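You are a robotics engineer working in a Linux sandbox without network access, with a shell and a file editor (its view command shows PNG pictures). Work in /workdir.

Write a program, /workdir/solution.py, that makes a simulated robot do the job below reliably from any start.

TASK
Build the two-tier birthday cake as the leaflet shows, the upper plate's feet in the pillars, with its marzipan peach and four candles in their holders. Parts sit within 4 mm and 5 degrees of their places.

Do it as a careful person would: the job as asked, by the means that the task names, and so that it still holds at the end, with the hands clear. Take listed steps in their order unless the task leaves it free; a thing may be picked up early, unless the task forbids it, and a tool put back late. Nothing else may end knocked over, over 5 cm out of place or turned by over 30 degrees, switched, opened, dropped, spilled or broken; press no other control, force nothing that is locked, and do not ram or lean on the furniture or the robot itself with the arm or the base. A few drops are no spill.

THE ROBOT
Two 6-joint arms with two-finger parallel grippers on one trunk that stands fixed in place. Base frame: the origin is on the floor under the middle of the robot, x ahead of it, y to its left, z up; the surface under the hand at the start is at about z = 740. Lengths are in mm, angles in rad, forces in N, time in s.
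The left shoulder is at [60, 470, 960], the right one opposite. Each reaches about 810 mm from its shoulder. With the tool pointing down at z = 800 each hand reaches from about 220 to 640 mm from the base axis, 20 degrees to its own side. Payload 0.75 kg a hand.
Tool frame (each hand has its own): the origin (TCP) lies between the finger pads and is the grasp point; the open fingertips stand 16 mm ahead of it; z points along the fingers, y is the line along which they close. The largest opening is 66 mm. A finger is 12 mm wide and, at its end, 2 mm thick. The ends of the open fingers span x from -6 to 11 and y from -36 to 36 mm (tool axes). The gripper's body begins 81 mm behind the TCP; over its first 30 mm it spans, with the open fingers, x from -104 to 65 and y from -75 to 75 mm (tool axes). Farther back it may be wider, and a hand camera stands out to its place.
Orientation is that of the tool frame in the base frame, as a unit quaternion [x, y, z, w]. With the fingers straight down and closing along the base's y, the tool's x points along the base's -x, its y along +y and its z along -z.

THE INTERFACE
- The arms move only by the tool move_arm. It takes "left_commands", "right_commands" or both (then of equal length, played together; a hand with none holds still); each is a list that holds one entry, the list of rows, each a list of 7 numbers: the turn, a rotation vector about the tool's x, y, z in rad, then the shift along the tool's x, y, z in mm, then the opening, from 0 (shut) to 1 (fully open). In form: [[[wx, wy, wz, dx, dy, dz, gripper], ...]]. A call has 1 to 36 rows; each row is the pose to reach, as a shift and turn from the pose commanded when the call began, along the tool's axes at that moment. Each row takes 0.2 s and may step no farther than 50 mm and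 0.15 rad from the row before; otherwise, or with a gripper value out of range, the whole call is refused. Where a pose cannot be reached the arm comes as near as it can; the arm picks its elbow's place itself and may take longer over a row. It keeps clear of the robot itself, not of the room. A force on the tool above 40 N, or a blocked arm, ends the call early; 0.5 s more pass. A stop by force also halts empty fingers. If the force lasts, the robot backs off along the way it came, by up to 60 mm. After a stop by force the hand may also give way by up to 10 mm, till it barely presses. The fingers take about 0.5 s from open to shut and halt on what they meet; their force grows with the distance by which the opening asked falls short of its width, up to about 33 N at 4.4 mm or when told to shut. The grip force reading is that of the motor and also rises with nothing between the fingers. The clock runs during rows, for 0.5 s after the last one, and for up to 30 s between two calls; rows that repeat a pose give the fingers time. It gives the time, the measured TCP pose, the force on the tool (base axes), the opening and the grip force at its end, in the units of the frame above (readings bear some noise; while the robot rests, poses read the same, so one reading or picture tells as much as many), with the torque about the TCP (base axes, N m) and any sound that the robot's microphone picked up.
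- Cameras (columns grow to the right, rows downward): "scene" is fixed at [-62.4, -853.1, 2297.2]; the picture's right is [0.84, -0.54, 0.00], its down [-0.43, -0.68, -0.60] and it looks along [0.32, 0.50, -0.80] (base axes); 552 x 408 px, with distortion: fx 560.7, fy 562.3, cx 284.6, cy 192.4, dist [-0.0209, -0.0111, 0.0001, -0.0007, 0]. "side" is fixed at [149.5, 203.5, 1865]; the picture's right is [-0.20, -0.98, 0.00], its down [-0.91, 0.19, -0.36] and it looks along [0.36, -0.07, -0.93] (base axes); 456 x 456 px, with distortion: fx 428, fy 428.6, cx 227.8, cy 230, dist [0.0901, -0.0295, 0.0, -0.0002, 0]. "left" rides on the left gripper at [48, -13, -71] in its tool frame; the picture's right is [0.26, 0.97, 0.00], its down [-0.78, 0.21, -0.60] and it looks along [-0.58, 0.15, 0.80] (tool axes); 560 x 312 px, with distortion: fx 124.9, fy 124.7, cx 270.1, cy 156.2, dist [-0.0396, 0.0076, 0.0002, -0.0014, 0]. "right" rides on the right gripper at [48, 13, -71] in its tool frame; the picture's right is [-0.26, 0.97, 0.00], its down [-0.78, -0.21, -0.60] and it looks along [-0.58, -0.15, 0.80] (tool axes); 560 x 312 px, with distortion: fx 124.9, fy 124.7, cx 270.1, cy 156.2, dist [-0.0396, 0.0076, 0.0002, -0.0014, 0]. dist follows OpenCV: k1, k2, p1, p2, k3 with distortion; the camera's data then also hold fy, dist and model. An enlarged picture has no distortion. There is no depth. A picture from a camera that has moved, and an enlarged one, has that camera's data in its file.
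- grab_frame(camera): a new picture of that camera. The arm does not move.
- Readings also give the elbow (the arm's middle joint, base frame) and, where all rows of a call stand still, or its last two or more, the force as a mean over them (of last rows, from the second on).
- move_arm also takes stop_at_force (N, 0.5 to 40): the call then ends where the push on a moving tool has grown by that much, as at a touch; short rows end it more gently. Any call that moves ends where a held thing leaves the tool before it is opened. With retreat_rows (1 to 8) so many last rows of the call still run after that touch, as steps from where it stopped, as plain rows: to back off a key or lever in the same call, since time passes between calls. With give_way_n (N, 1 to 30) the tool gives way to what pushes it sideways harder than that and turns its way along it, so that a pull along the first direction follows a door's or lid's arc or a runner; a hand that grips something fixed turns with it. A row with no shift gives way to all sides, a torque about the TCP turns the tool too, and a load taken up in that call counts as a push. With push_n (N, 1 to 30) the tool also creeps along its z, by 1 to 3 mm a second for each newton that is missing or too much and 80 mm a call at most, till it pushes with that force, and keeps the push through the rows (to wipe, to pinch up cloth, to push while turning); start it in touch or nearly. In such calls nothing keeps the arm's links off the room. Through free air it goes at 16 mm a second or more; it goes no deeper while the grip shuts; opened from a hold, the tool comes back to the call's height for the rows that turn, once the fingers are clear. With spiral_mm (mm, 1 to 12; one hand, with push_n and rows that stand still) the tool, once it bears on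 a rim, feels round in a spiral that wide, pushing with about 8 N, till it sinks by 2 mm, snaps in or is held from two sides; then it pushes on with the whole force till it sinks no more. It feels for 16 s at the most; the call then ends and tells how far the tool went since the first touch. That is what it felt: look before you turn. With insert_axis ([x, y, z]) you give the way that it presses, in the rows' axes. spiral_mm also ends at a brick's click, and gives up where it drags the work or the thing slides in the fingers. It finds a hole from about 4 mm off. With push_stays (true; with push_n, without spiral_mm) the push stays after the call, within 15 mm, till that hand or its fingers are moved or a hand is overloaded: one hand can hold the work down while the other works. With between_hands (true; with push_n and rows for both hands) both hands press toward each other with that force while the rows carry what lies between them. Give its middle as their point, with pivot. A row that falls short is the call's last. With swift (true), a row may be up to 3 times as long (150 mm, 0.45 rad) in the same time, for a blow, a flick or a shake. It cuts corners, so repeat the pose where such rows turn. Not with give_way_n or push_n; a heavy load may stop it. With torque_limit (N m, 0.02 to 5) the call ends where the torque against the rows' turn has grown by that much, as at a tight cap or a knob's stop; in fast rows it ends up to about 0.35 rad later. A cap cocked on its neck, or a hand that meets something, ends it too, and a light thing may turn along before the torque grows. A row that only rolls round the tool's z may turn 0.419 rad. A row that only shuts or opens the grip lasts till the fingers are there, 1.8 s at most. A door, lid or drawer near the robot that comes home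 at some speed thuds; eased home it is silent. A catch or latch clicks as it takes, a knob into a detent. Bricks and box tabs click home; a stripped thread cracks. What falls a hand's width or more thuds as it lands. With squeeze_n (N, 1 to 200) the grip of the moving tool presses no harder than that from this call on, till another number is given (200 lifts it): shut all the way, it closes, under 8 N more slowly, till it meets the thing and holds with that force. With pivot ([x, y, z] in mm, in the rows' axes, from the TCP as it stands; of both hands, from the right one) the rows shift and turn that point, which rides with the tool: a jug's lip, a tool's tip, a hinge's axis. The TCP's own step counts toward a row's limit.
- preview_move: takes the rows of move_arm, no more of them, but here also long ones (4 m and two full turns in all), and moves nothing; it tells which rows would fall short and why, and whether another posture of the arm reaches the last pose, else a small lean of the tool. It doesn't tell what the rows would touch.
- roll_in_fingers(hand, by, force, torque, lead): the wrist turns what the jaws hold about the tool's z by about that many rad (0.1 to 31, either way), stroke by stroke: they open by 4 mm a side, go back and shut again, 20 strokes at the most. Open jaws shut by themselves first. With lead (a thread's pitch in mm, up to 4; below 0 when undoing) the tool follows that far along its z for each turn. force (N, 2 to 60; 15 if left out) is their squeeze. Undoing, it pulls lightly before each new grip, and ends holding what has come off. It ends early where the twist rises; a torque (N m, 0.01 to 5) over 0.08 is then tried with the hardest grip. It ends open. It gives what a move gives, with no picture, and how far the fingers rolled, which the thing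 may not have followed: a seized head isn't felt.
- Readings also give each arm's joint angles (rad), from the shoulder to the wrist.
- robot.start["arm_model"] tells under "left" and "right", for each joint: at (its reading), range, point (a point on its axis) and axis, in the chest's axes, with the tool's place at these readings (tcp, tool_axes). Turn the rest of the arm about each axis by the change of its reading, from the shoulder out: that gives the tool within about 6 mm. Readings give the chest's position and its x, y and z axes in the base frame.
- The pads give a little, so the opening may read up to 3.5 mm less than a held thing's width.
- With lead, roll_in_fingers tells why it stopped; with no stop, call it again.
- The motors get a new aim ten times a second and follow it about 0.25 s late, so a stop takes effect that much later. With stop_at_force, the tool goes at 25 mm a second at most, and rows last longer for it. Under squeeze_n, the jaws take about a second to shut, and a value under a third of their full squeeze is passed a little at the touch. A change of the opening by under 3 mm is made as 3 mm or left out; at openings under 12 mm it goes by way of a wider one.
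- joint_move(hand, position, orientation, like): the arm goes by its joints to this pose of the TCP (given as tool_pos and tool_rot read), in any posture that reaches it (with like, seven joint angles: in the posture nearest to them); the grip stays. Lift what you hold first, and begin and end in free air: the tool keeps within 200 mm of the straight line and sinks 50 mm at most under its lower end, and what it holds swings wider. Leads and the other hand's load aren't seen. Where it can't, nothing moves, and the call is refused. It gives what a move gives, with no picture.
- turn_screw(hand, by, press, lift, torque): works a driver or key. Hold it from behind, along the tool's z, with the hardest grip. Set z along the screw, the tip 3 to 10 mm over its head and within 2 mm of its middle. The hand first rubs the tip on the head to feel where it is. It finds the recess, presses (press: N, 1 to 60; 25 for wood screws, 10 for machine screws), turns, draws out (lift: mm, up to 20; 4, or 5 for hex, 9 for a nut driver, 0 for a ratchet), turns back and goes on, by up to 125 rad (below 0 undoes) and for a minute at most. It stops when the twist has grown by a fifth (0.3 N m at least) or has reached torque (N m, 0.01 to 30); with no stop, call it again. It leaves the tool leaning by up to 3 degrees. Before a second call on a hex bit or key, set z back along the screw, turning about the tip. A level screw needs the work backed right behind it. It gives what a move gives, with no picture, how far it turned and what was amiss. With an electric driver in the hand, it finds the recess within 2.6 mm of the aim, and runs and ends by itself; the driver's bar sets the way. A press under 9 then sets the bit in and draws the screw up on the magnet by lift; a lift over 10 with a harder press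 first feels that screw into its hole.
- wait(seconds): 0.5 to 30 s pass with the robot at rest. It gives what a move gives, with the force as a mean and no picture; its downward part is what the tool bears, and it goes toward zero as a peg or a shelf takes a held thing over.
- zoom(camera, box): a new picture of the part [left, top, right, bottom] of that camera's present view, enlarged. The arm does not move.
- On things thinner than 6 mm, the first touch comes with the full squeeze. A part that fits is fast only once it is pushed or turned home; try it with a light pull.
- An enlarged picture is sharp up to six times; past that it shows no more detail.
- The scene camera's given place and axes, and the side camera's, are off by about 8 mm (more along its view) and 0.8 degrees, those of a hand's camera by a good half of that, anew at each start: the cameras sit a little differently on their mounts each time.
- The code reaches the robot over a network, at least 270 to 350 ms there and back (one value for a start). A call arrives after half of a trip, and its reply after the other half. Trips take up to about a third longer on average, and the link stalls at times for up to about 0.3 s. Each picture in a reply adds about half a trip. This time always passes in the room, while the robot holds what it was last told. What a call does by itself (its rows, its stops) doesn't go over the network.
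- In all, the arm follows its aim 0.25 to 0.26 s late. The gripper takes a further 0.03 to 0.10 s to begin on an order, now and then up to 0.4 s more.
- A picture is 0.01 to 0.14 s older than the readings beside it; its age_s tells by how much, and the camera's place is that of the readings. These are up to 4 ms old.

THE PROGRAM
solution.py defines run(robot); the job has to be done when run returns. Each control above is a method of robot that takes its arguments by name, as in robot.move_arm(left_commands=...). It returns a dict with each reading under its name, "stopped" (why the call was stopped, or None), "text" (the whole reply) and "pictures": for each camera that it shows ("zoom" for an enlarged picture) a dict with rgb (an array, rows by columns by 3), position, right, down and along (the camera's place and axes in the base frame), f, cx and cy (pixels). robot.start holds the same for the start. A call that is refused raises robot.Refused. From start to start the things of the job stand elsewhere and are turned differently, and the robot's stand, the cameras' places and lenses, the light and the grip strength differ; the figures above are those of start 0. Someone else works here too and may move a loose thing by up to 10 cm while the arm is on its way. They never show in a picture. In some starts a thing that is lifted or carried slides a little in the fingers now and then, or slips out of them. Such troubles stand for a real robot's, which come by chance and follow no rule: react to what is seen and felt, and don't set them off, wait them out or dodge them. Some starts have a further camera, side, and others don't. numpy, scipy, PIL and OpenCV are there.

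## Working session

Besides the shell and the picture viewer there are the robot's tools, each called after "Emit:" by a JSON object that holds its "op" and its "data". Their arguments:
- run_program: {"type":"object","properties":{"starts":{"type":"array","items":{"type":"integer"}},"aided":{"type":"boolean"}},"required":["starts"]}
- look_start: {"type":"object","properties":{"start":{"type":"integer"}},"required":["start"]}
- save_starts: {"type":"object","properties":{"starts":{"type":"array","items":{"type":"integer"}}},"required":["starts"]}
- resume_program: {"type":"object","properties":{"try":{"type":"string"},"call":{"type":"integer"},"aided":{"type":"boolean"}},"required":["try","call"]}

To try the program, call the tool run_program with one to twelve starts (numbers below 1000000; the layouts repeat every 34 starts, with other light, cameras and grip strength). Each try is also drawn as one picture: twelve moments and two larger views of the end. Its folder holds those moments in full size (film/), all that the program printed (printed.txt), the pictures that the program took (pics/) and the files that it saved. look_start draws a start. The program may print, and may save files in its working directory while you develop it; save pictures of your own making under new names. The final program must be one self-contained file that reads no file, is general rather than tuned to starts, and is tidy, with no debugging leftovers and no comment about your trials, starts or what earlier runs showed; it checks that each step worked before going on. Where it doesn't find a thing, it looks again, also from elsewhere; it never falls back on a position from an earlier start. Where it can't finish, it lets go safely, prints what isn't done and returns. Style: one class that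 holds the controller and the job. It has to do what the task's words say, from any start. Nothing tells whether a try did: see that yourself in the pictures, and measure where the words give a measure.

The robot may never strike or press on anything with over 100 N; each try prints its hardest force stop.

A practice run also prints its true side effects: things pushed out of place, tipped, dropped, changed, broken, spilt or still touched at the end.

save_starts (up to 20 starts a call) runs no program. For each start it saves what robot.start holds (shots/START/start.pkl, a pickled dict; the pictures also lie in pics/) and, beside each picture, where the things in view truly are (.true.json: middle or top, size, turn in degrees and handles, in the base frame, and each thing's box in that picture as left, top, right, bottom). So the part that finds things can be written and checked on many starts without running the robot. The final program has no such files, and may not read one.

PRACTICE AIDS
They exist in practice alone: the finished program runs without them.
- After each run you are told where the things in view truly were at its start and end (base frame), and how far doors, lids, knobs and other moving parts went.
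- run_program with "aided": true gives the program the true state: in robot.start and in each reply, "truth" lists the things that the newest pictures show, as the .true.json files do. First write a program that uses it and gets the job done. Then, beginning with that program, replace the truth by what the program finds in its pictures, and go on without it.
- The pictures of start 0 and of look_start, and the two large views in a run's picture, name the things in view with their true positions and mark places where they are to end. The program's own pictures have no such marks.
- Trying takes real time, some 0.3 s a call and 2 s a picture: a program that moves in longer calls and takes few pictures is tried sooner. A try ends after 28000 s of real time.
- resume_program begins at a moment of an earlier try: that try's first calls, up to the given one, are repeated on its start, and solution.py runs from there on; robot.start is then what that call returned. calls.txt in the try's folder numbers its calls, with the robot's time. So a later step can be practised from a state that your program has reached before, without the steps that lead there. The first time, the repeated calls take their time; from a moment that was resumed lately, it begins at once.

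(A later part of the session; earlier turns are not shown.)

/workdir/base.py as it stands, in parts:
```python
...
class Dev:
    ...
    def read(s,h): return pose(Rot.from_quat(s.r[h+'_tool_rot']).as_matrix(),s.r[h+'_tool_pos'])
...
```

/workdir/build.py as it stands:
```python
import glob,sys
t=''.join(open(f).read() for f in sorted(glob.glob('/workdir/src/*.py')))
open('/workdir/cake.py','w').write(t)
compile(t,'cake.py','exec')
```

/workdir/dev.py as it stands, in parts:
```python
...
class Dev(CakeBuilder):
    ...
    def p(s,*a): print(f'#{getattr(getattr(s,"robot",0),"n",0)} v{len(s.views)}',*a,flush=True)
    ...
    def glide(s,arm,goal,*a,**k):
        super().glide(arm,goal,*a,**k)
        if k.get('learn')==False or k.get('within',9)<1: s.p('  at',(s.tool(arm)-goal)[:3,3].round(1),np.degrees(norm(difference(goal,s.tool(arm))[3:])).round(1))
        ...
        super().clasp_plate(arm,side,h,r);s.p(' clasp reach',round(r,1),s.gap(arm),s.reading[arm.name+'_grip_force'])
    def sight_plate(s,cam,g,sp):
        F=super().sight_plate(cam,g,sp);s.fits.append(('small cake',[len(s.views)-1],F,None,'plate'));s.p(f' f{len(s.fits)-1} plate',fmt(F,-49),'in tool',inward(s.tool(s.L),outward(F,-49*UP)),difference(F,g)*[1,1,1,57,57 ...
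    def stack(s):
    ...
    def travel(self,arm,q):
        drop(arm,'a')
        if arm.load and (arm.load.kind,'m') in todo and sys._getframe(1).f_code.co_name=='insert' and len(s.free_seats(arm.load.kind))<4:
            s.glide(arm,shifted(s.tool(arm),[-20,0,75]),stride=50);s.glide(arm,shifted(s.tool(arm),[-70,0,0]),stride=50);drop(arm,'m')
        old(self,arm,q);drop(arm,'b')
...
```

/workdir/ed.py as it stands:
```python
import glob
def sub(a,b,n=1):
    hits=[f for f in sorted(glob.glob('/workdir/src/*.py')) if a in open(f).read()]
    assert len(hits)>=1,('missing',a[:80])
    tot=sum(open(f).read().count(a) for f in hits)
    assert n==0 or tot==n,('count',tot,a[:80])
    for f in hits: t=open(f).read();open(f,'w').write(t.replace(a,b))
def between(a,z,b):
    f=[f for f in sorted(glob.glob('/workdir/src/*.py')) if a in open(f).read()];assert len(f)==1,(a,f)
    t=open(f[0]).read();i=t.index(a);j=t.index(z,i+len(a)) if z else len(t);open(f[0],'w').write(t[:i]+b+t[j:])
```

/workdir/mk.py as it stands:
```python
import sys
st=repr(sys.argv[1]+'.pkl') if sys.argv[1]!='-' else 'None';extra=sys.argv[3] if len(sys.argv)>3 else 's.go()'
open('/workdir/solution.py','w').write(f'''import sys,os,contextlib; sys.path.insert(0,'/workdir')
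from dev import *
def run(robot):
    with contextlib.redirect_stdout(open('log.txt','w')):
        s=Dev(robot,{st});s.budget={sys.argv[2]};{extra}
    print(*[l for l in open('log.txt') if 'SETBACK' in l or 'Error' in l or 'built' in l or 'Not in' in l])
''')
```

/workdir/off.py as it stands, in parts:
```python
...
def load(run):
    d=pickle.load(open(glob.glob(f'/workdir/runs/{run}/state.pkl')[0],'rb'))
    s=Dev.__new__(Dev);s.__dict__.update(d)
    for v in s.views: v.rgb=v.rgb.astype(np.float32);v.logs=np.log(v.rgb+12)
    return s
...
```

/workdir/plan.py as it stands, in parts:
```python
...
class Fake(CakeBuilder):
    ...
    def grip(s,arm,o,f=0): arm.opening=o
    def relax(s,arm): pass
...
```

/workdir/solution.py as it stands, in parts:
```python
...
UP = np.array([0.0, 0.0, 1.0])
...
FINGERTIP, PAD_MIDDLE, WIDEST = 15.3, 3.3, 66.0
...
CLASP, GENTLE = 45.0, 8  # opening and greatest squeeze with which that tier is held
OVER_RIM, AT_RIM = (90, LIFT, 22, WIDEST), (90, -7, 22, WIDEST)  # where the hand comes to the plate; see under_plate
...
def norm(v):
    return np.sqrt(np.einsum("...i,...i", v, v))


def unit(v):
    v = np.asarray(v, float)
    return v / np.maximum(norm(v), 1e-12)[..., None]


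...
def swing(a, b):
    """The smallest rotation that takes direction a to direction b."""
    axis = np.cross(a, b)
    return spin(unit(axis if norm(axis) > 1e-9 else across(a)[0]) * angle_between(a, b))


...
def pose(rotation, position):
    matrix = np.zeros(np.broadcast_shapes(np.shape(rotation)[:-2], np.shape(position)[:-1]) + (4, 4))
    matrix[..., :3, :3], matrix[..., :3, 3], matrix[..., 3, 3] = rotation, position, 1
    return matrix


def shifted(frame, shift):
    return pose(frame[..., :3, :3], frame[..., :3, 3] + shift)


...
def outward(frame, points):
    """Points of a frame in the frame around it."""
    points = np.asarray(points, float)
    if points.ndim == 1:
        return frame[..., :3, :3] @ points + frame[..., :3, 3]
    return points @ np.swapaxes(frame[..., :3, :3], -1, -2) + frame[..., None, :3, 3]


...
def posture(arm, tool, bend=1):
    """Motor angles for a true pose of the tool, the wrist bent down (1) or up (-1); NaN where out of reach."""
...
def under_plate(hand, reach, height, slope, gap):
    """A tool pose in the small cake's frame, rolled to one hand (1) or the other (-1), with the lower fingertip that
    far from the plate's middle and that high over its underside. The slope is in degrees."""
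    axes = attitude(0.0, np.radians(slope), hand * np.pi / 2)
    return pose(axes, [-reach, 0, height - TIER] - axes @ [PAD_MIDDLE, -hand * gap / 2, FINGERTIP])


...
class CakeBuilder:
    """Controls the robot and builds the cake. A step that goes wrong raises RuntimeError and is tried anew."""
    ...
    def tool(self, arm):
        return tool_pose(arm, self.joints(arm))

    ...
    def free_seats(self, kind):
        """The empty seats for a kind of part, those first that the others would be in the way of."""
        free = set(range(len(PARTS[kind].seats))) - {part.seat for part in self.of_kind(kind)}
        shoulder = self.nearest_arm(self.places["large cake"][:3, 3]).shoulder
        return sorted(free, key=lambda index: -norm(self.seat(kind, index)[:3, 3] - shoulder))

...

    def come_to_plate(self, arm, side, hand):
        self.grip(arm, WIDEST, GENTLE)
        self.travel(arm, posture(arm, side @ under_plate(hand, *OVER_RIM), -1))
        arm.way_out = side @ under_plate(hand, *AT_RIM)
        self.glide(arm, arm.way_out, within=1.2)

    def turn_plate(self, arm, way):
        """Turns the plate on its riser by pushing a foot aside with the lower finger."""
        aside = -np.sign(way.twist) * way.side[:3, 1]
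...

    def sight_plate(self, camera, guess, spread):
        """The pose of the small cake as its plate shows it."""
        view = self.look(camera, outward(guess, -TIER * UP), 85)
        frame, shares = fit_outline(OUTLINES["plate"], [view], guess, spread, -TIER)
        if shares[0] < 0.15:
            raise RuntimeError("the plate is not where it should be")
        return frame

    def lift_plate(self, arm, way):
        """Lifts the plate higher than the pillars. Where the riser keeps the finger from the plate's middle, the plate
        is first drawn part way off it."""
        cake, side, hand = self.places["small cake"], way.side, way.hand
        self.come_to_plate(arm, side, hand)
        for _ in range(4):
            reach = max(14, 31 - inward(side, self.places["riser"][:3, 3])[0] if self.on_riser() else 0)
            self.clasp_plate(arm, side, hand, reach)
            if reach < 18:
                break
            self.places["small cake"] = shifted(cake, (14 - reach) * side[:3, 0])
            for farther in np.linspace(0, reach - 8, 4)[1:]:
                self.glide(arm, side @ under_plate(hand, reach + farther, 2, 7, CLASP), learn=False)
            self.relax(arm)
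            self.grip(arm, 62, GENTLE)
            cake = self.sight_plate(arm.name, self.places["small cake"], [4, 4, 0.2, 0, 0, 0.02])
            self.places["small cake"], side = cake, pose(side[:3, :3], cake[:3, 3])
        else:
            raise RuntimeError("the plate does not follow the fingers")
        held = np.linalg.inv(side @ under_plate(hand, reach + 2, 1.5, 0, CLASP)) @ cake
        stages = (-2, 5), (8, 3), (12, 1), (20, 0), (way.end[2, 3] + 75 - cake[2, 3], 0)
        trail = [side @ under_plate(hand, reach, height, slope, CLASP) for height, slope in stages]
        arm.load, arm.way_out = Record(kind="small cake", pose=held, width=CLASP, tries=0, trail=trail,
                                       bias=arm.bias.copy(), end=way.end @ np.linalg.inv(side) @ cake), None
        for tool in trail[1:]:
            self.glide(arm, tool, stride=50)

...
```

```bash
cd /workdir; python3 - <<'E'
from ed import *
sub('''    def come_to_plate(self, arm, side, hand):
        self.grip(arm, WIDEST, GENTLE)
        self.travel(arm, posture(arm, side @ under_plate(hand, *OVER_RIM), -1))
''','''    def come_to_plate(self, arm, side, hand):
        """Brings the open hand to the plate's rim, after a last look at it."""
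        cake = self.places["small cake"]
        self.grip(arm, WIDEST, GENTLE)
        self.travel(arm, posture(arm, side @ under_plate(hand, *OVER_RIM), -1))
        if norm((self.sight_plate(arm.name, cake) - cake)[:3, 3]) > 7:
            raise RuntimeError("the small cake is not where it was")
''')
sub('def sight_plate(self, camera, guess, spread):','def sight_plate(self, camera, guess, spread=(4, 4, 0.2, 0, 0, 0.02)):')
sub('self.sight_plate(arm.name, self.places["small cake"], [4, 4, 0.2, 0, 0, 0.02])','self.sight_plate(arm.name, self.places["small cake"])')
s=open('dev.py').read()
s=s.replace("def sight_plate(s,cam,g,sp):\n        F=super().sight_plate(cam,g,sp)","def sight_plate(s,cam,g,*sp):\n        F=super().sight_plate(cam,g,*sp)")
s+='''def stuck(s,starts):
    if int(os.getcwd().split('start')[-1]) not in starts: return
    rel=CakeBuilder.release;todo=[1]
    def release(self,arm,*a):
        if todo and arm.load.kind=='pillar' and len(s.free_seats('pillar'))==2 and sys._getframe(2).f_code.co_name=='insert':
            todo.pop();F=s.tool(arm)@arm.load.pose;d=-unit(s.tool(arm)[:3,2]*[1,1,0]);s.p('STUCK')
            s.glide(arm,shifted(s.tool(arm),16*UP));tip=outward(F,-64*UP)+16*UP;A=swing(UP,unit(UP+0.45*d))@F[:3,:3]
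            s.glide(arm,pose(A,tip+64*A[:,2]-2*d)@np.linalg.inv(arm.load.pose),stride=8,learn=False);s.relax(arm)
        rel(self,arm,*a)
    CakeBuilder.release=release
'''
open('dev.py','w').write(s)
E
python3 build.py; cp -r src src_063; grep -n "sight_plate" dev.py | cut -c1-80; (timeout 300 python3 plan.py 2 9 & timeout 300 python3 plan.py 13 26; wait); python3 mk.py - 14 "stuck(s,(149,150));s.go()"
```

```text
87:    def sight_plate(s,cam,g,*sp):
88:        F=super().sight_plate(cam,g,*sp);s.fits.append(('small cake',[len(s.v
13 [ 740. -196.]  piL4.5 piL4.6 piL4.6 piL4.6 peR4.6 hoR0.9 hoL3.5(0.4) hoR4.4 hoR0.9 hoL4.4 hoR0.6 hoR4.2 caR4.5 caR4.5 caR4.4 caR4.5 25
2 [ 703. -172.]  piL4.6 piL4.6 piL4.6 piL4.6 peR4.6 hoR0.9 hoL3.9 hoR4.4 hoR0.9 hoL4.4 hoR4.3 caR4.5 caR4.5 caR4.4 caR4.5 27
26 [ 721. -147.]  piL4.5 piL4.6 piL4.6 piL4.6 peR4.6 hoR0.9 hoL3.5(0.4) hoR4.1 hoR0.7 hoL4.4 hoR-0.1w31 hoR4.2 caR4.5 caR4.5 caR4.4 caR4.5 24
9 [ 658. -157.]  piL4.6 piL4.6 piL4.6 piL4.6 peR4.6 hoL3.9 hoR4.3 hoR0.4 hoL4.0 hoR3.9 caR4.5 caR4.5 caR4.4 caR4.5 23
```

Emit:
{"op": "run_program", "data": {"starts": [149,150,151,152,153,154,155,156,157,158,159,160]}}

```text
start 149: the program ran to its end; ended at 1916 s after 1659 calls; force stops 0; side effects: none; picture: runs/063_start149/film.png
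truly, at the start (base frame, mm): cake pillar middle [533.0, 293.0, 803.0], turned -102.0 degrees; cake pillar middle [523.0, 244.0, 803.0], turned -102.0 degrees; cake pillar middle [582.0, 282.0, 803.0], turned -102.0 degrees; cake pillar middle [572.0, 233.0, 803.0], turned -102.0 degrees; small cake middle [599.0, 428.0, 804.0], turned -91.0 degrees; candle holder middle [643.0, -231.0, 748.0], turned 145.0 degrees; birthday candle middle [569.0, -138.0, 776.0], turned -92.0 degrees; candle holder middle [527.0, -414.0, 748.0], turned 98.0 degrees; birthday candle middle [567.0, -183.0, 776.0], turned -92.0 degrees; candle holder middle [562.0, -422.0, 748.0], turned 116.0 degrees; birthday candle middle [565.0, -228.0, 776.0], turned -92.0 degrees; candle holder middle [457.0, -389.0, 748.0], turned 93.0 degrees; birthday candle middle [564.0, -273.0, 776.0], turned -92.0 degrees; marzipan peach middle [386.0, -246.0, 749.0], turned 137.0 degrees; candle block middle [541.0, -224.0, 753.0], turned -92.0 degrees; large cake middle [579.0, 30.0, 781.0], turned -90.0 degrees
truly, at the end (base frame, mm): cake pillar middle [533.0, 293.0, 803.0], turned -102.0 degrees; cake pillar middle [523.0, 244.0, 803.0], turned -102.0 degrees; cake pillar middle [582.0, 282.0, 803.0], turned -102.0 degrees; cake pillar middle [572.0, 233.0, 803.0], turned -102.0 degrees; small cake middle [599.0, 428.0, 804.0], turned -91.0 degrees; candle holder middle [643.0, -231.0, 748.0], turned 145.0 degrees; birthday candle middle [569.0, -138.0, 776.0], turned -92.0 degrees; candle holder middle [527.0, -414.0, 748.0], turned 98.0 degrees; candle holder middle [562.0, -422.0, 748.0], turned 116.0 degrees; candle holder middle [457.0, -389.0, 748.0], turned 93.0 degrees; birthday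 candle middle [564.0, -273.0, 776.0], turned -92.0 degrees; marzipan peach middle [386.0, -246.0, 749.0], turned 137.0 degrees; candle block middle [541.0, -224.0, 753.0], turned -92.0 degrees; large cake middle [579.0, 30.0, 781.0], turned -90.0 degrees; birthday cake leaflet middle [821.0, -200.0, 873.0], turned -89.0 degrees; pillar block middle [552.0, 263.0, 760.0], turned -102.0 degrees
#121 v30 SETBACK RuntimeError('the right camera saw the cakes too seldom') ['survey', 'calibrate']
 #239 v60 SETBACK RuntimeError('the right camera saw the cakes too seldom') ['survey', 'calibrate']
 #358 v90 SETBACK RuntimeError('the right camera saw the cakes too seldom') ['survey', 'calibrate']
 #475 v120 SETBACK RuntimeError('the right camera saw the cakes too seldom') ['survey', 'calibrate']
 #592 v150 SETBACK RuntimeError('the right camera saw the cakes too seldom') ['survey', 'calibrate']
 #710 v180 SETBACK RuntimeError('the right camera saw the cakes too seldom') ['survey', 'calibrate']
 #827 v210 SETBACK RuntimeError('the right camera saw the cakes too seldom') ['survey', 'calibrate']
 #947 v240 SETBACK RuntimeError('the right camera saw the cakes too seldom') ['survey', 'calibrate']
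 #1066 v270 SETBACK RuntimeError('the right camera saw the cakes too seldom') ['survey', 'calibrate']
 #1186 v300 SETBACK RuntimeError('the right camera saw the cakes too seldom') ['survey', 'calibrate']
 #1305 v330 SETBACK RuntimeError('the right camera saw the cakes too seldom') ['survey', 'calibrate']
 #1424 v360 SETBACK RuntimeError('the right camera saw the cakes too seldom') ['survey', 'calibrate']
 #1542 v390 SETBACK RuntimeError('the right camera saw the cakes too seldom') ['survey', 'calibrate']
 #1659 v420 SETBACK RuntimeError('the right camera saw the cakes too seldom') ['survey', 'calibrate']

start 150: the program ran to its end; ended at 1882 s after 1448 calls; force stops 0; side effects: none; picture: runs/063_start150/film.png
truly, at the start (base frame, mm): cake pillar middle [461.0, 242.0, 803.0], turned -76.0 degrees; cake pillar middle [473.0, 194.0, 803.0], turned -76.0 degrees; cake pillar middle [509.0, 255.0, 803.0], turned -76.0 degrees; cake pillar middle [522.0, 206.0, 803.0], turned -76.0 degrees; small cake middle [676.0, 407.0, 804.0], turned -100.0 degrees; candle holder middle [423.0, -111.0, 748.0], turned -130.0 degrees; birthday candle middle [568.0, -181.0, 776.0], turned -88.0 degrees; candle holder middle [509.0, -112.0, 748.0], turned 81.0 degrees; birthday candle middle [569.0, -226.0, 776.0], turned -88.0 degrees; candle holder middle [483.0, -230.0, 748.0], turned -144.0 degrees; birthday candle middle [570.0, -271.0, 776.0], turned -88.0 degrees; candle holder middle [666.0, -155.0, 748.0], turned 1.0 degrees; birthday candle middle [572.0, -316.0, 776.0], turned -88.0 degrees; marzipan peach middle [421.0, -295.0, 749.0], turned 34.0 degrees; peach wedge middle [523.0, -755.0, 751.0], turned 0.0 degrees; peach wedge middle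 [523.0, -810.0, 751.0], turned 4.0 degrees
truly, at the end (base frame, mm): cake pillar middle [620.0, 75.0, 815.0], turned -23.0 degrees; cake pillar middle [532.0, -7.0, 815.0], turned -63.0 degrees; cake pillar middle [617.0, -10.0, 815.0], turned -35.0 degrees; cake pillar middle [536.0, 78.0, 815.0], turned -68.0 degrees; small cake middle [576.0, 34.0, 891.0], turned -92.0 degrees; candle holder middle [608.0, 32.0, 917.0], turned -164.0 degrees; birthday candle middle [608.0, 32.0, 952.0], turned -55.0 degrees; candle holder middle [578.0, 65.0, 917.0], turned -34.0 degrees; birthday candle middle [575.0, 2.0, 952.0], turned -60.0 degrees; candle holder middle [575.0, 2.0, 917.0], turned 177.0 degrees; birthday candle middle [578.0, 65.0, 952.0], turned -42.0 degrees; candle holder middle [545.0, 35.0, 917.0], turned 55.0 degrees; birthday candle middle [546.0, 35.0, 952.0], turned -61.0 degrees; marzipan peach middle [576.0, 34.0, 923.0], turned -134.0 degrees; pillar block middle [491.0, 225.0, 760.0], turned -75.0 degrees; candle block middle [544.0, -270.0, 753.0], turned -88.0 degrees
#455 v91 SETBACK RuntimeError('the pillar is not home in its seat') ['fill', 'insert']
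 The cake is built.

start 151: the program ran to its end; ended at 1637 s after 1282 calls; force stops 0; side effects: none; picture: runs/063_start151/film.png
truly, at the start (base frame, mm): cake pillar middle [418.0, 304.0, 803.0], turned -83.0 degrees; cake pillar middle [425.0, 255.0, 803.0], turned -83.0 degrees; cake pillar middle [468.0, 311.0, 803.0], turned -83.0 degrees; cake pillar middle [474.0, 261.0, 803.0], turned -83.0 degrees; small cake middle [562.0, 446.0, 804.0], turned -76.0 degrees; candle holder middle [569.0, -248.0, 763.0], turned -39.0 degrees; candle holder middle [573.0, -372.0, 748.0], turned 16.0 degrees; candle holder middle [416.0, -47.0, 748.0], turned 173.0 degrees; candle holder middle [471.0, -81.0, 748.0], turned 16.0 degrees; birthday candle middle [639.0, -227.0, 776.0], turned -73.0 degrees; marzipan peach middle [478.0, -277.0, 749.0], turned -79.0 degrees; peach wedge middle [523.0, -705.0, 751.0], turned 0.0 degrees; peach wedge middle [523.0, -760.0, 751.0], turned 4.0 degrees; peach wedge middle [523.0, -815.0, 751.0], turned -6.0 degrees; pillar block middle [446.0, 283.0, 760.0], turned -83.0 degrees; peach wedge middle [523.0, -870.0, 751.0], turned 3.0 degrees
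truly, at the end (base frame, mm): cake pillar middle [621.0, 122.0, 815.0], turned -44.0 degrees; cake pillar middle [537.0, 37.0, 815.0], turned -66.0 degrees; cake pillar middle [621.0, 37.0, 815.0], turned -44.0 degrees; cake pillar middle [536.0, 122.0, 815.0], turned -78.0 degrees; small cake middle [579.0, 78.0, 891.0], turned -90.0 degrees; candle holder middle [548.0, 78.0, 917.0], turned -17.0 degrees; birthday candle middle [549.0, 78.0, 952.0], turned -60.0 degrees; candle holder middle [580.0, 109.0, 917.0], turned -1.0 degrees; birthday candle middle [580.0, 109.0, 952.0], turned -102.0 degrees; candle holder middle [610.0, 78.0, 917.0], turned 111.0 degrees; birthday candle middle [579.0, 47.0, 952.0], turned -18.0 degrees; candle holder middle [579.0, 47.0, 917.0], turned 144.0 degrees; birthday candle middle [610.0, 78.0, 952.0], turned -68.0 degrees; marzipan peach middle [579.0, 78.0, 923.0], turned 61.0 degrees; pillar block middle [445.0, 283.0, 760.0], turned -83.0 degrees; wooden riser middle [562.0, 447.0, 763.0], turned -76.0 degrees
The cake is built.

start 152: the program ran to its end; ended at 1744 s after 1354 calls; force stops 0; side effects: none; picture: runs/063_start152/film.png
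truly, at the start (base frame, mm): cake pillar middle [362.0, 299.0, 803.0], turned -84.0 degrees; cake pillar middle [367.0, 250.0, 803.0], turned -84.0 degrees; cake pillar middle [411.0, 305.0, 803.0], turned -84.0 degrees; cake pillar middle [416.0, 255.0, 803.0], turned -84.0 degrees; small cake middle [511.0, 448.0, 804.0], turned -56.0 degrees; candle holder middle [527.0, -360.0, 748.0], turned -78.0 degrees; birthday candle middle [519.0, -110.0, 776.0], turned -71.0 degrees; candle holder middle [396.0, -292.0, 748.0], turned 102.0 degrees; birthday candle middle [534.0, -152.0, 776.0], turned -71.0 degrees; candle holder middle [535.0, -63.0, 748.0], turned -91.0 degrees; birthday candle middle [549.0, -195.0, 776.0], turned -71.0 degrees; candle holder middle [382.0, -3.0, 748.0], turned 146.0 degrees; birthday candle middle [563.0, -237.0, 776.0], turned -71.0 degrees; marzipan peach middle [437.0, -65.0, 749.0], turned -171.0 degrees; candle block middle [524.0, -201.0, 753.0], turned -71.0 degrees; pillar block middle [389.0, 277.0, 760.0], turned -84.0 degrees
truly, at the end (base frame, mm): cake pillar middle [571.0, 37.0, 815.0], turned -93.0 degrees; cake pillar middle [572.0, 122.0, 815.0], turned 1.0 degrees; cake pillar middle [487.0, 122.0, 815.0], turned 16.0 degrees; cake pillar middle [487.0, 38.0, 815.0], turned -172.0 degrees; small cake middle [530.0, 79.0, 891.0], turned -90.0 degrees; candle holder middle [561.0, 79.0, 917.0], turned 22.0 degrees; birthday candle middle [561.0, 79.0, 952.0], turned -14.0 degrees; candle holder middle [530.0, 48.0, 917.0], turned 145.0 degrees; birthday candle middle [531.0, 48.0, 952.0], turned -53.0 degrees; candle holder middle [500.0, 79.0, 917.0], turned 69.0 degrees; birthday candle middle [531.0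, 109.0, 952.0], turned -34.0 degrees; candle holder middle [531.0, 110.0, 917.0], turned 20.0 degrees; birthday candle middle [500.0, 79.0, 952.0], turned -55.0 degrees; marzipan peach middle [530.0, 78.0, 923.0], turned 10.0 degrees; pillar block middle [390.0, 278.0, 760.0], turned -84.0 degrees; wooden riser middle [512.0, 449.0, 763.0], turned -56.0 degrees
The cake is built.

start 153: the program ran to its end; ended at 1760 s after 1351 calls; force stops 0; side effects: none; picture: runs/063_start153/film.png
truly, at the start (base frame, mm): cake pillar middle [419.0, 289.0, 803.0], turned -91.0 degrees; cake pillar middle [418.0, 239.0, 803.0], turned -91.0 degrees; cake pillar middle [469.0, 288.0, 803.0], turned -91.0 degrees; cake pillar middle [468.0, 238.0, 803.0], turned -91.0 degrees; small cake middle [673.0, 316.0, 804.0], turned -118.0 degrees; candle holder middle [550.0, -96.0, 748.0], turned 170.0 degrees; birthday candle middle [509.0, -113.0, 776.0], turned -90.0 degrees; candle holder middle [402.0, -64.0, 748.0], turned -13.0 degrees; birthday candle middle [509.0, -158.0, 776.0], turned -90.0 degrees; candle holder middle [553.0, -280.0, 748.0], turned -86.0 degrees; birthday candle middle [509.0, -203.0, 776.0], turned -90.0 degrees; candle holder middle [505.0, -331.0, 748.0], turned -55.0 degrees; birthday candle middle [509.0, -248.0, 776.0], turned -90.0 degrees; marzipan peach middle [553.0, -455.0, 749.0], turned 108.0 degrees; candle block middle [484.0, -200.0, 753.0], turned -90.0 degrees; large cake middle [529.0, 80.0, 781.0], turned -90.0 degrees
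truly, at the end (base frame, mm): cake pillar middle [572.0, 122.0, 815.0], turned -53.0 degrees; cake pillar middle [487.0, 37.0, 815.0], turned -81.0 degrees; cake pillar middle [572.0, 37.0, 815.0], turned -36.0 degrees; cake pillar middle [487.0, 122.0, 815.0], turned -86.0 degrees; small cake middle [530.0, 79.0, 891.0], turned -90.0 degrees; candle holder middle [499.0, 79.0, 917.0], turned 119.0 degrees; birthday candle middle [561.0, 78.0, 952.0], turned -10.0 degrees; candle holder middle [561.0, 78.0, 917.0], turned 16.0 degrees; birthday candle middle [530.0, 48.0, 952.0], turned -62.0 degrees; candle holder middle [530.0, 109.0, 917.0], turned 24.0 degrees; birthday candle middle [530.0, 109.0, 952.0], turned -46.0 degrees; candle holder middle [530.0, 48.0, 917.0], turned 150.0 degrees; birthday candle middle [498.0, 80.0, 952.0], turned -150.0 degrees; marzipan peach middle [530.0, 79.0, 923.0], turned 101.0 degrees; pillar block middle [441.0, 263.0, 760.0], turned -92.0 degrees; candle block middle [478.0, -199.0, 753.0], turned -89.0 degrees
The cake is built.

start 154: the program ran to its end; ended at 1838 s after 1369 calls; force stops 0; side effects: none; picture: runs/063_start154/film.png
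truly, at the start (base frame, mm): cake pillar middle [476.0, 265.0, 803.0], turned -79.0 degrees; cake pillar middle [485.0, 216.0, 803.0], turned -79.0 degrees; cake pillar middle [525.0, 275.0, 803.0], turned -79.0 degrees; cake pillar middle [534.0, 225.0, 803.0], turned -79.0 degrees; small cake middle [714.0, 342.0, 804.0], turned -71.0 degrees; candle holder middle [471.0, -218.0, 748.0], turned -23.0 degrees; birthday candle middle [553.0, -184.0, 776.0], turned -95.0 degrees; candle holder middle [676.0, -147.0, 748.0], turned 176.0 degrees; birthday candle middle [549.0, -229.0, 776.0], turned -95.0 degrees; candle holder middle [409.0, -179.0, 748.0], turned -90.0 degrees; birthday candle middle [546.0, -274.0, 776.0], turned -95.0 degrees; candle holder middle [421.0, -120.0, 748.0], turned 31.0 degrees; birthday candle middle [542.0, -319.0, 776.0], turned -95.0 degrees; marzipan peach middle [714.0, -227.0, 753.0], turned -118.0 degrees; pillar block middle [505.0, 245.0, 760.0], turned -79.0 degrees; large cake middle [579.0, 30.0, 781.0], turned -90.0 degrees
truly, at the end (base frame, mm): cake pillar middle [621.0, 72.0, 815.0], turned -30.0 degrees; cake pillar middle [536.0, -13.0, 815.0], turned -53.0 degrees; cake pillar middle [621.0, -13.0, 815.0], turned 5.0 degrees; cake pillar middle [536.0, 73.0, 815.0], turned -64.0 degrees; small cake middle [580.0, 30.0, 891.0], turned -90.0 degrees; candle holder middle [580.0, 60.0, 917.0], turned -96.0 degrees; birthday candle middle [611.0, 30.0, 952.0], turned -55.0 degrees; candle holder middle [549.0, 30.0, 917.0], turned 106.0 degrees; birthday candle middle [580.0, -2.0, 952.0], turned -56.0 degrees; candle holder middle [580.0, -2.0, 917.0], turned 150.0 degrees; birthday candle middle [580.0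, 60.0, 952.0], turned -37.0 degrees; candle holder middle [611.0, 29.0, 917.0], turned -5.0 degrees; birthday candle middle [550.0, 30.0, 952.0], turned -56.0 degrees; marzipan peach middle [580.0, 29.0, 923.0], turned -109.0 degrees; pillar block middle [505.0, 246.0, 760.0], turned -79.0 degrees; candle block middle [522.0, -268.0, 753.0], turned -96.0 degrees
The cake is built.

start 155: the program ran to its end; ended at 1653 s after 1327 calls; force stops 0; side effects: none; picture: runs/063_start155/film.png
truly, at the start (base frame, mm): cake pillar middle [431.0, 328.0, 803.0], turned -84.0 degrees; cake pillar middle [436.0, 278.0, 803.0], turned -84.0 degrees; cake pillar middle [481.0, 333.0, 803.0], turned -84.0 degrees; cake pillar middle [486.0, 284.0, 803.0], turned -84.0 degrees; small cake middle [716.0, 435.0, 804.0], turned -107.0 degrees; candle holder middle [613.0, -215.0, 748.0], turned 103.0 degrees; birthday candle middle [547.0, -114.0, 776.0], turned -92.0 degrees; candle holder middle [426.0, -83.0, 747.0], turned -122.0 degrees; birthday candle middle [546.0, -159.0, 776.0], turned -92.0 degrees; candle holder middle [435.0, 17.0, 748.0], turned -153.0 degrees; birthday candle middle [545.0, -204.0, 776.0], turned -92.0 degrees; candle holder middle [646.0, -152.0, 748.0], turned 166.0 degrees; birthday candle middle [543.0, -249.0, 776.0], turned -92.0 degrees; marzipan peach middle [436.0, -106.0, 749.0], turned 151.0 degrees; candle block middle [520.0, -201.0, 753.0], turned -92.0 degrees; large cake middle [579.0, 80.0, 781.0], turned -90.0 degrees
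truly, at the end (base frame, mm): cake pillar middle [621.0, 38.0, 815.0], turned -60.0 degrees; cake pillar middle [621.0, 122.0, 815.0], turned -81.0 degrees; cake pillar middle [536.0, 122.0, 815.0], turned -1.0 degrees; cake pillar middle [537.0, 37.0, 815.0], turned -159.0 degrees; small cake middle [579.0, 79.0, 891.0], turned -90.0 degrees; candle holder middle [579.0, 110.0, 917.0], turned -22.0 degrees; birthday candle middle [579.0, 49.0, 952.0], turned -72.0 degrees; candle holder middle [611.0, 79.0, 917.0], turned 113.0 degrees; birthday candle middle [611.0, 79.0, 952.0], turned -42.0 degrees; candle holder middle [580.0, 48.0, 917.0], turned 174.0 degrees; birthday candle middle [580.0, 109.0, 952.0], turned -51.0 degrees; candle holder middle [548.0, 79.0, 917.0], turned 67.0 degrees; birthday candle middle [548.0, 79.0, 952.0], turned -43.0 degrees; marzipan peach middle [579.0, 79.0, 923.0], turned -87.0 degrees; pillar block middle [459.0, 306.0, 760.0], turned -83.0 degrees; candle block middle [519.0, -203.0, 753.0], turned -92.0 degrees
The cake is built.

start 156: the program ran to its end; ended at 1719 s after 1380 calls; force stops 0; side effects: none; picture: runs/063_start156/film.png
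truly, at the start (base frame, mm): cake pillar middle [428.0, 344.0, 803.0], turned -117.0 degrees; cake pillar middle [405.0, 300.0, 803.0], turned -117.0 degrees; cake pillar middle [472.0, 321.0, 803.0], turned -117.0 degrees; cake pillar middle [449.0, 277.0, 803.0], turned -117.0 degrees; small cake middle [635.0, 451.0, 804.0], turned -58.0 degrees; candle holder middle [603.0, -272.0, 748.0], turned 136.0 degrees; birthday candle middle [509.0, -113.0, 776.0], turned -90.0 degrees; candle holder middle [556.0, -157.0, 748.0], turned 124.0 degrees; birthday candle middle [509.0, -158.0, 776.0], turned -90.0 degrees; candle holder middle [410.0, -287.0, 747.0], turned 175.0 degrees; birthday candle middle [509.0, -203.0, 776.0], turned -90.0 degrees; candle holder middle [386.0, -240.0, 748.0], turned -21.0 degrees; birthday candle middle [509.0, -248.0, 776.0], turned -90.0 degrees; marzipan peach middle [419.0, -223.0, 761.0], turned -27.0 degrees; large cake middle [529.0, 80.0, 781.0], turned -90.0 degrees; pillar block middle [439.0, 311.0, 760.0], turned -117.0 degrees
truly, at the end (base frame, mm): cake pillar middle [572.0, 123.0, 815.0], turned -80.0 degrees; cake pillar middle [487.0, 37.0, 815.0], turned -65.0 degrees; cake pillar middle [572.0, 38.0, 815.0], turned -75.0 degrees; cake pillar middle [487.0, 123.0, 815.0], turned -99.0 degrees; small cake middle [530.0, 80.0, 891.0], turned -90.0 degrees; candle holder middle [530.0, 112.0, 917.0], turned 31.0 degrees; birthday candle middle [530.0, 50.0, 952.0], turned -71.0 degrees; candle holder middle [499.0, 80.0, 917.0], turned 123.0 degrees; birthday candle middle [561.0, 81.0, 952.0], turned -24.0 degrees; candle holder middle [530.0, 50.0, 917.0], turned -41.0 degrees; birthday candle middle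 [530.0, 111.0, 952.0], turned -35.0 degrees; candle holder middle [561.0, 81.0, 917.0], turned 19.0 degrees; birthday candle middle [499.0, 80.0, 952.0], turned -49.0 degrees; marzipan peach middle [529.0, 81.0, 923.0], turned -77.0 degrees; pillar block middle [438.0, 311.0, 760.0], turned -118.0 degrees; candle block middle [483.0, -200.0, 753.0], turned -90.0 degrees
The cake is built.

start 157: the program ran to its end; ended at 1581 s after 1163 calls; force stops 1, the hardest at 40 N; side effects: none; picture: runs/063_start157/film.png
truly, at the start (base frame, mm): cake pillar middle [447.0, 313.0, 803.0], turned -80.0 degrees; cake pillar middle [456.0, 263.0, 803.0], turned -80.0 degrees; cake pillar middle [497.0, 321.0, 803.0], turned -80.0 degrees; cake pillar middle [505.0, 272.0, 803.0], turned -80.0 degrees; small cake middle [525.0, 452.0, 804.0], turned -96.0 degrees; candle holder middle [435.0, -56.0, 748.0], turned 99.0 degrees; candle holder middle [367.0, -64.0, 748.0], turned 23.0 degrees; birthday candle middle [505.0, -155.0, 776.0], turned -91.0 degrees; candle holder middle [616.0, -142.0, 748.0], turned 119.0 degrees; birthday candle middle [505.0, -200.0, 776.0], turned -91.0 degrees; candle holder middle [577.0, -220.0, 748.0], turned -84.0 degrees; birthday candle middle [504.0, -245.0, 776.0], turned -91.0 degrees; marzipan peach middle [413.0, -139.0, 761.0], turned 176.0 degrees; peach wedge middle [473.0, -760.0, 751.0], turned 4.0 degrees; peach wedge middle [473.0, -815.0, 751.0], turned -6.0 degrees; peach wedge middle [473.0, -705.0, 751.0], turned 0.0 degrees
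truly, at the end (base frame, mm): cake pillar middle [572.0, 122.0, 815.0], turned -79.0 degrees; cake pillar middle [487.0, 38.0, 815.0], turned -84.0 degrees; cake pillar middle [571.0, 38.0, 815.0], turned -84.0 degrees; cake pillar middle [487.0, 122.0, 815.0], turned -119.0 degrees; small cake middle [471.0, 481.0, 789.0], turned -92.0 degrees; candle holder middle [435.0, -56.0, 748.0], turned 99.0 degrees; birthday candle middle [506.0, -110.0, 776.0], turned -91.0 degrees; candle holder middle [367.0, -64.0, 748.0], turned 23.0 degrees; birthday candle middle [505.0, -155.0, 776.0], turned -91.0 degrees; candle holder middle [616.0, -142.0, 748.0], turned 119.0 degrees; birthday candle middle [505.0, -200.0, 776.0], turned -91.0 degrees; candle holder middle [577.0, -220.0, 748.0], turned -84.0 degrees; birthday candle middle [504.0, -245.0, 776.0], turned -91.0 degrees; marzipan peach middle [415.0, -144.0, 761.0], turned 175.0 degrees; pillar block middle [475.0, 292.0, 760.0], turned -81.0 degrees; wooden riser middle [531.0, 455.0, 763.0], turned -95.0 degrees
#576 v107 SETBACK RuntimeError('the plate is not where it should be') ['stack', 'lift_plate', 'sight_plate']
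 #625 v117 SETBACK RuntimeError('the small cake is not where it was') ['stack', 'inspect', 'track']
 #667 v127 SETBACK RuntimeError('the small cake is not where it was') ['stack', 'inspect', 'track']
 #707 v137 SETBACK RuntimeError('the small cake is not where it was') ['stack', 'inspect', 'track']
 #750 v147 SETBACK RuntimeError('the small cake is not where it was') ['stack', 'inspect', 'track']
 #789 v157 SETBACK RuntimeError('the small cake is not where it was') ['stack', 'inspect', 'track']
 #833 v168 SETBACK RuntimeError('the plate is not where it should be') ['stack', 'turn_plate', 'come_to_plate', 'sight_plate']
 #877 v178 SETBACK RuntimeError('the small cake is not where it was') ['stack', 'inspect', 'track']
 #922 v188 SETBACK RuntimeError('the small cake is not where it was') ['stack', 'inspect', 'track']
 #970 v199 SETBACK RuntimeError('the plate is not where it should be') ['stack', 'turn_plate', 'come_to_plate', 'sight_plate']
 #1027 v210 SETBACK RuntimeError('stopped (left hand): the force on the tool passed its limit at 40 N (the readings are from after the stop); the commanded pose is now th ['stack', 'turn_plate', 'glide', 'check_move']
 #1077 v221 SETBACK RuntimeError('the plate is not where it should be') ['stack', 'turn_plate', 'come_to_plate', 'sight_plate']
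 #1119 v231 SETBACK RuntimeError('the small cake is not where it was') ['stack', 'inspect', 'track']
 #1163 v241 SETBACK RuntimeError('the small cake is not where it was') ['stack', 'inspect', 'track']

start 158: the program ran to its end; ended at 1655 s after 1324 calls; force stops 0; side effects: none; picture: runs/063_start158/film.png
truly, at the start (base frame, mm): cake pillar middle [514.0, 303.0, 803.0], turned -94.0 degrees; cake pillar middle [511.0, 253.0, 803.0], turned -94.0 degrees; cake pillar middle [564.0, 300.0, 803.0], turned -94.0 degrees; cake pillar middle [561.0, 250.0, 803.0], turned -94.0 degrees; small cake middle [438.0, 464.0, 804.0], turned -115.0 degrees; candle holder middle [362.0, -165.0, 748.0], turned 95.0 degrees; candle holder middle [600.0, -218.0, 748.0], turned -26.0 degrees; birthday candle middle [494.0, -172.0, 776.0], turned -87.0 degrees; candle holder middle [616.0, -85.0, 748.0], turned -19.0 degrees; birthday candle middle [497.0, -217.0, 776.0], turned -87.0 degrees; candle holder middle [380.0, -48.0, 748.0], turned 69.0 degrees; birthday candle middle [499.0, -262.0, 776.0], turned -87.0 degrees; marzipan peach middle [533.0, -265.0, 749.0], turned -134.0 degrees; candle block middle [471.0, -216.0, 753.0], turned -87.0 degrees; large cake middle [529.0, 80.0, 781.0], turned -90.0 degrees; pillar block middle [537.0, 277.0, 760.0], turned -94.0 degrees
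truly, at the end (base frame, mm): cake pillar middle [571.0, 38.0, 815.0], turned -73.0 degrees; cake pillar middle [571.0, 122.0, 815.0], turned -2.0 degrees; cake pillar middle [486.0, 122.0, 815.0], turned -19.0 degrees; cake pillar middle [487.0, 38.0, 815.0], turned 169.0 degrees; small cake middle [529.0, 80.0, 891.0], turned -180.0 degrees; candle holder middle [530.0, 111.0, 917.0], turned 22.0 degrees; birthday candle middle [561.0, 80.0, 952.0], turned -16.0 degrees; candle holder middle [530.0, 49.0, 917.0], turned 163.0 degrees; birthday candle middle [530.0, 49.0, 952.0], turned -56.0 degrees; candle holder middle [498.0, 80.0, 917.0], turned 101.0 degrees; birthday candle middle [530.0, 111.0, 952.0], turned -36.0 degrees; candle holder middle [561.0, 81.0, 917.0], turned 112.0 degrees; birthday candle middle [498.0, 80.0, 952.0], turned -163.0 degrees; marzipan peach middle [529.0, 80.0, 923.0], turned 147.0 degrees; wooden riser middle [438.0, 465.0, 763.0], turned -115.0 degrees; candle block middle [469.0, -217.0, 753.0], turned -87.0 degrees
The cake is built.

start 159: the program ran to its end; ended at 1675 s after 1268 calls; force stops 0; side effects: none; picture: runs/063_start159/film.png
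truly, at the start (base frame, mm): cake pillar middle [396.0, 247.0, 803.0], turned -82.0 degrees; cake pillar middle [402.0, 198.0, 803.0], turned -82.0 degrees; cake pillar middle [445.0, 254.0, 803.0], turned -82.0 degrees; cake pillar middle [452.0, 204.0, 803.0], turned -82.0 degrees; small cake middle [504.0, 401.0, 804.0], turned -55.0 degrees; candle holder middle [418.0, -310.0, 748.0], turned -164.0 degrees; candle holder middle [561.0, -243.0, 748.0], turned 46.0 degrees; candle holder middle [369.0, -37.0, 748.0], turned -164.0 degrees; birthday candle middle [509.0, -253.0, 776.0], turned -90.0 degrees; candle holder middle [366.0, -209.0, 748.0], turned 46.0 degrees; birthday candle middle [509.0, -298.0, 776.0], turned -90.0 degrees; marzipan peach middle [646.0, -338.0, 757.0], turned -169.0 degrees; pillar block middle [424.0, 226.0, 760.0], turned -82.0 degrees; large cake middle [529.0, 30.0, 781.0], turned -90.0 degrees; candle block middle [484.0, -250.0, 753.0], turned -90.0 degrees; wooden riser middle [504.0, 401.0, 762.0], turned -55.0 degrees
truly, at the end (base frame, mm): cake pillar middle [487.0, 73.0, 815.0], turned -94.0 degrees; cake pillar middle [572.0, -12.0, 815.0], turned -173.0 degrees; cake pillar middle [486.0, -12.0, 815.0], turned -88.0 degrees; cake pillar middle [572.0, 73.0, 815.0], turned 171.0 degrees; small cake middle [530.0, 31.0, 891.0], turned -89.0 degrees; candle holder middle [530.0, 63.0, 917.0], turned 23.0 degrees; birthday candle middle [561.0, 31.0, 952.0], turned -60.0 degrees; candle holder middle [498.0, 31.0, 917.0], turned 73.0 degrees; birthday candle middle [530.0, -1.0, 952.0], turned -71.0 degrees; candle holder middle [561.0, 31.0, 917.0], turned -3.0 degrees; birthday candle middle [530.0, 63.0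, 952.0], turned -46.0 degrees; candle holder middle [530.0, 0.0, 917.0], turned 148.0 degrees; birthday candle middle [498.0, 32.0, 952.0], turned -65.0 degrees; marzipan peach middle [530.0, 31.0, 923.0], turned -140.0 degrees; wooden riser middle [505.0, 402.0, 763.0], turned -55.0 degrees; pillar block middle [422.0, 226.0, 760.0], turned -82.0 degrees
The cake is built.

start 160: the program ran to its end; ended at 1645 s after 1314 calls; force stops 0; side effects: none; picture: runs/063_start160/film.png
truly, at the start (base frame, mm): cake pillar middle [519.0, 247.0, 803.0], turned -97.0 degrees; cake pillar middle [513.0, 197.0, 803.0], turned -97.0 degrees; cake pillar middle [569.0, 241.0, 803.0], turned -97.0 degrees; cake pillar middle [562.0, 191.0, 803.0], turned -97.0 degrees; small cake middle [632.0, 410.0, 804.0], turned -125.0 degrees; candle holder middle [462.0, -387.0, 747.0], turned 16.0 degrees; birthday candle middle [505.0, -163.0, 776.0], turned -90.0 degrees; candle holder middle [355.0, -209.0, 748.0], turned -114.0 degrees; birthday candle middle [505.0, -208.0, 776.0], turned -90.0 degrees; candle holder middle [568.0, -336.0, 748.0], turned 75.0 degrees; birthday candle middle [504.0, -253.0, 776.0], turned -90.0 degrees; candle holder middle [536.0, -352.0, 748.0], turned 29.0 degrees; birthday candle middle [504.0, -298.0, 776.0], turned -90.0 degrees; marzipan peach middle [527.0, -485.0, 749.0], turned -21.0 degrees; large cake middle [529.0, 30.0, 781.0], turned -90.0 degrees; pillar block middle [541.0, 219.0, 760.0], turned -97.0 degrees
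truly, at the end (base frame, mm): cake pillar middle [486.0, 73.0, 815.0], turned -91.0 degrees; cake pillar middle [571.0, -12.0, 815.0], turned -167.0 degrees; cake pillar middle [486.0, -12.0, 815.0], turned -103.0 degrees; cake pillar middle [571.0, 73.0, 815.0], turned 167.0 degrees; small cake middle [528.0, 30.0, 891.0], turned 180.0 degrees; candle holder middle [528.0, 61.0, 917.0], turned 35.0 degrees; birthday candle middle [559.0, 29.0, 952.0], turned -61.0 degrees; candle holder middle [528.0, -1.0, 917.0], turned 147.0 degrees; birthday candle middle [529.0, -1.0, 952.0], turned -67.0 degrees; candle holder middle [559.0, 29.0, 917.0], turned -58.0 degrees; birthday candle middle [528.0, 61.0, 952.0], turned -53.0 degrees; candle holder middle [496.0, 30.0, 917.0], turned 70.0 degrees; birthday candle middle [496.0, 30.0, 952.0], turned -179.0 degrees; marzipan peach middle [528.0, 30.0, 923.0], turned -76.0 degrees; candle block middle [479.0, -250.0, 753.0], turned -90.0 degrees; pillar block middle [541.0, 223.0, 760.0], turned -99.0 degrees
The cake is built.
```

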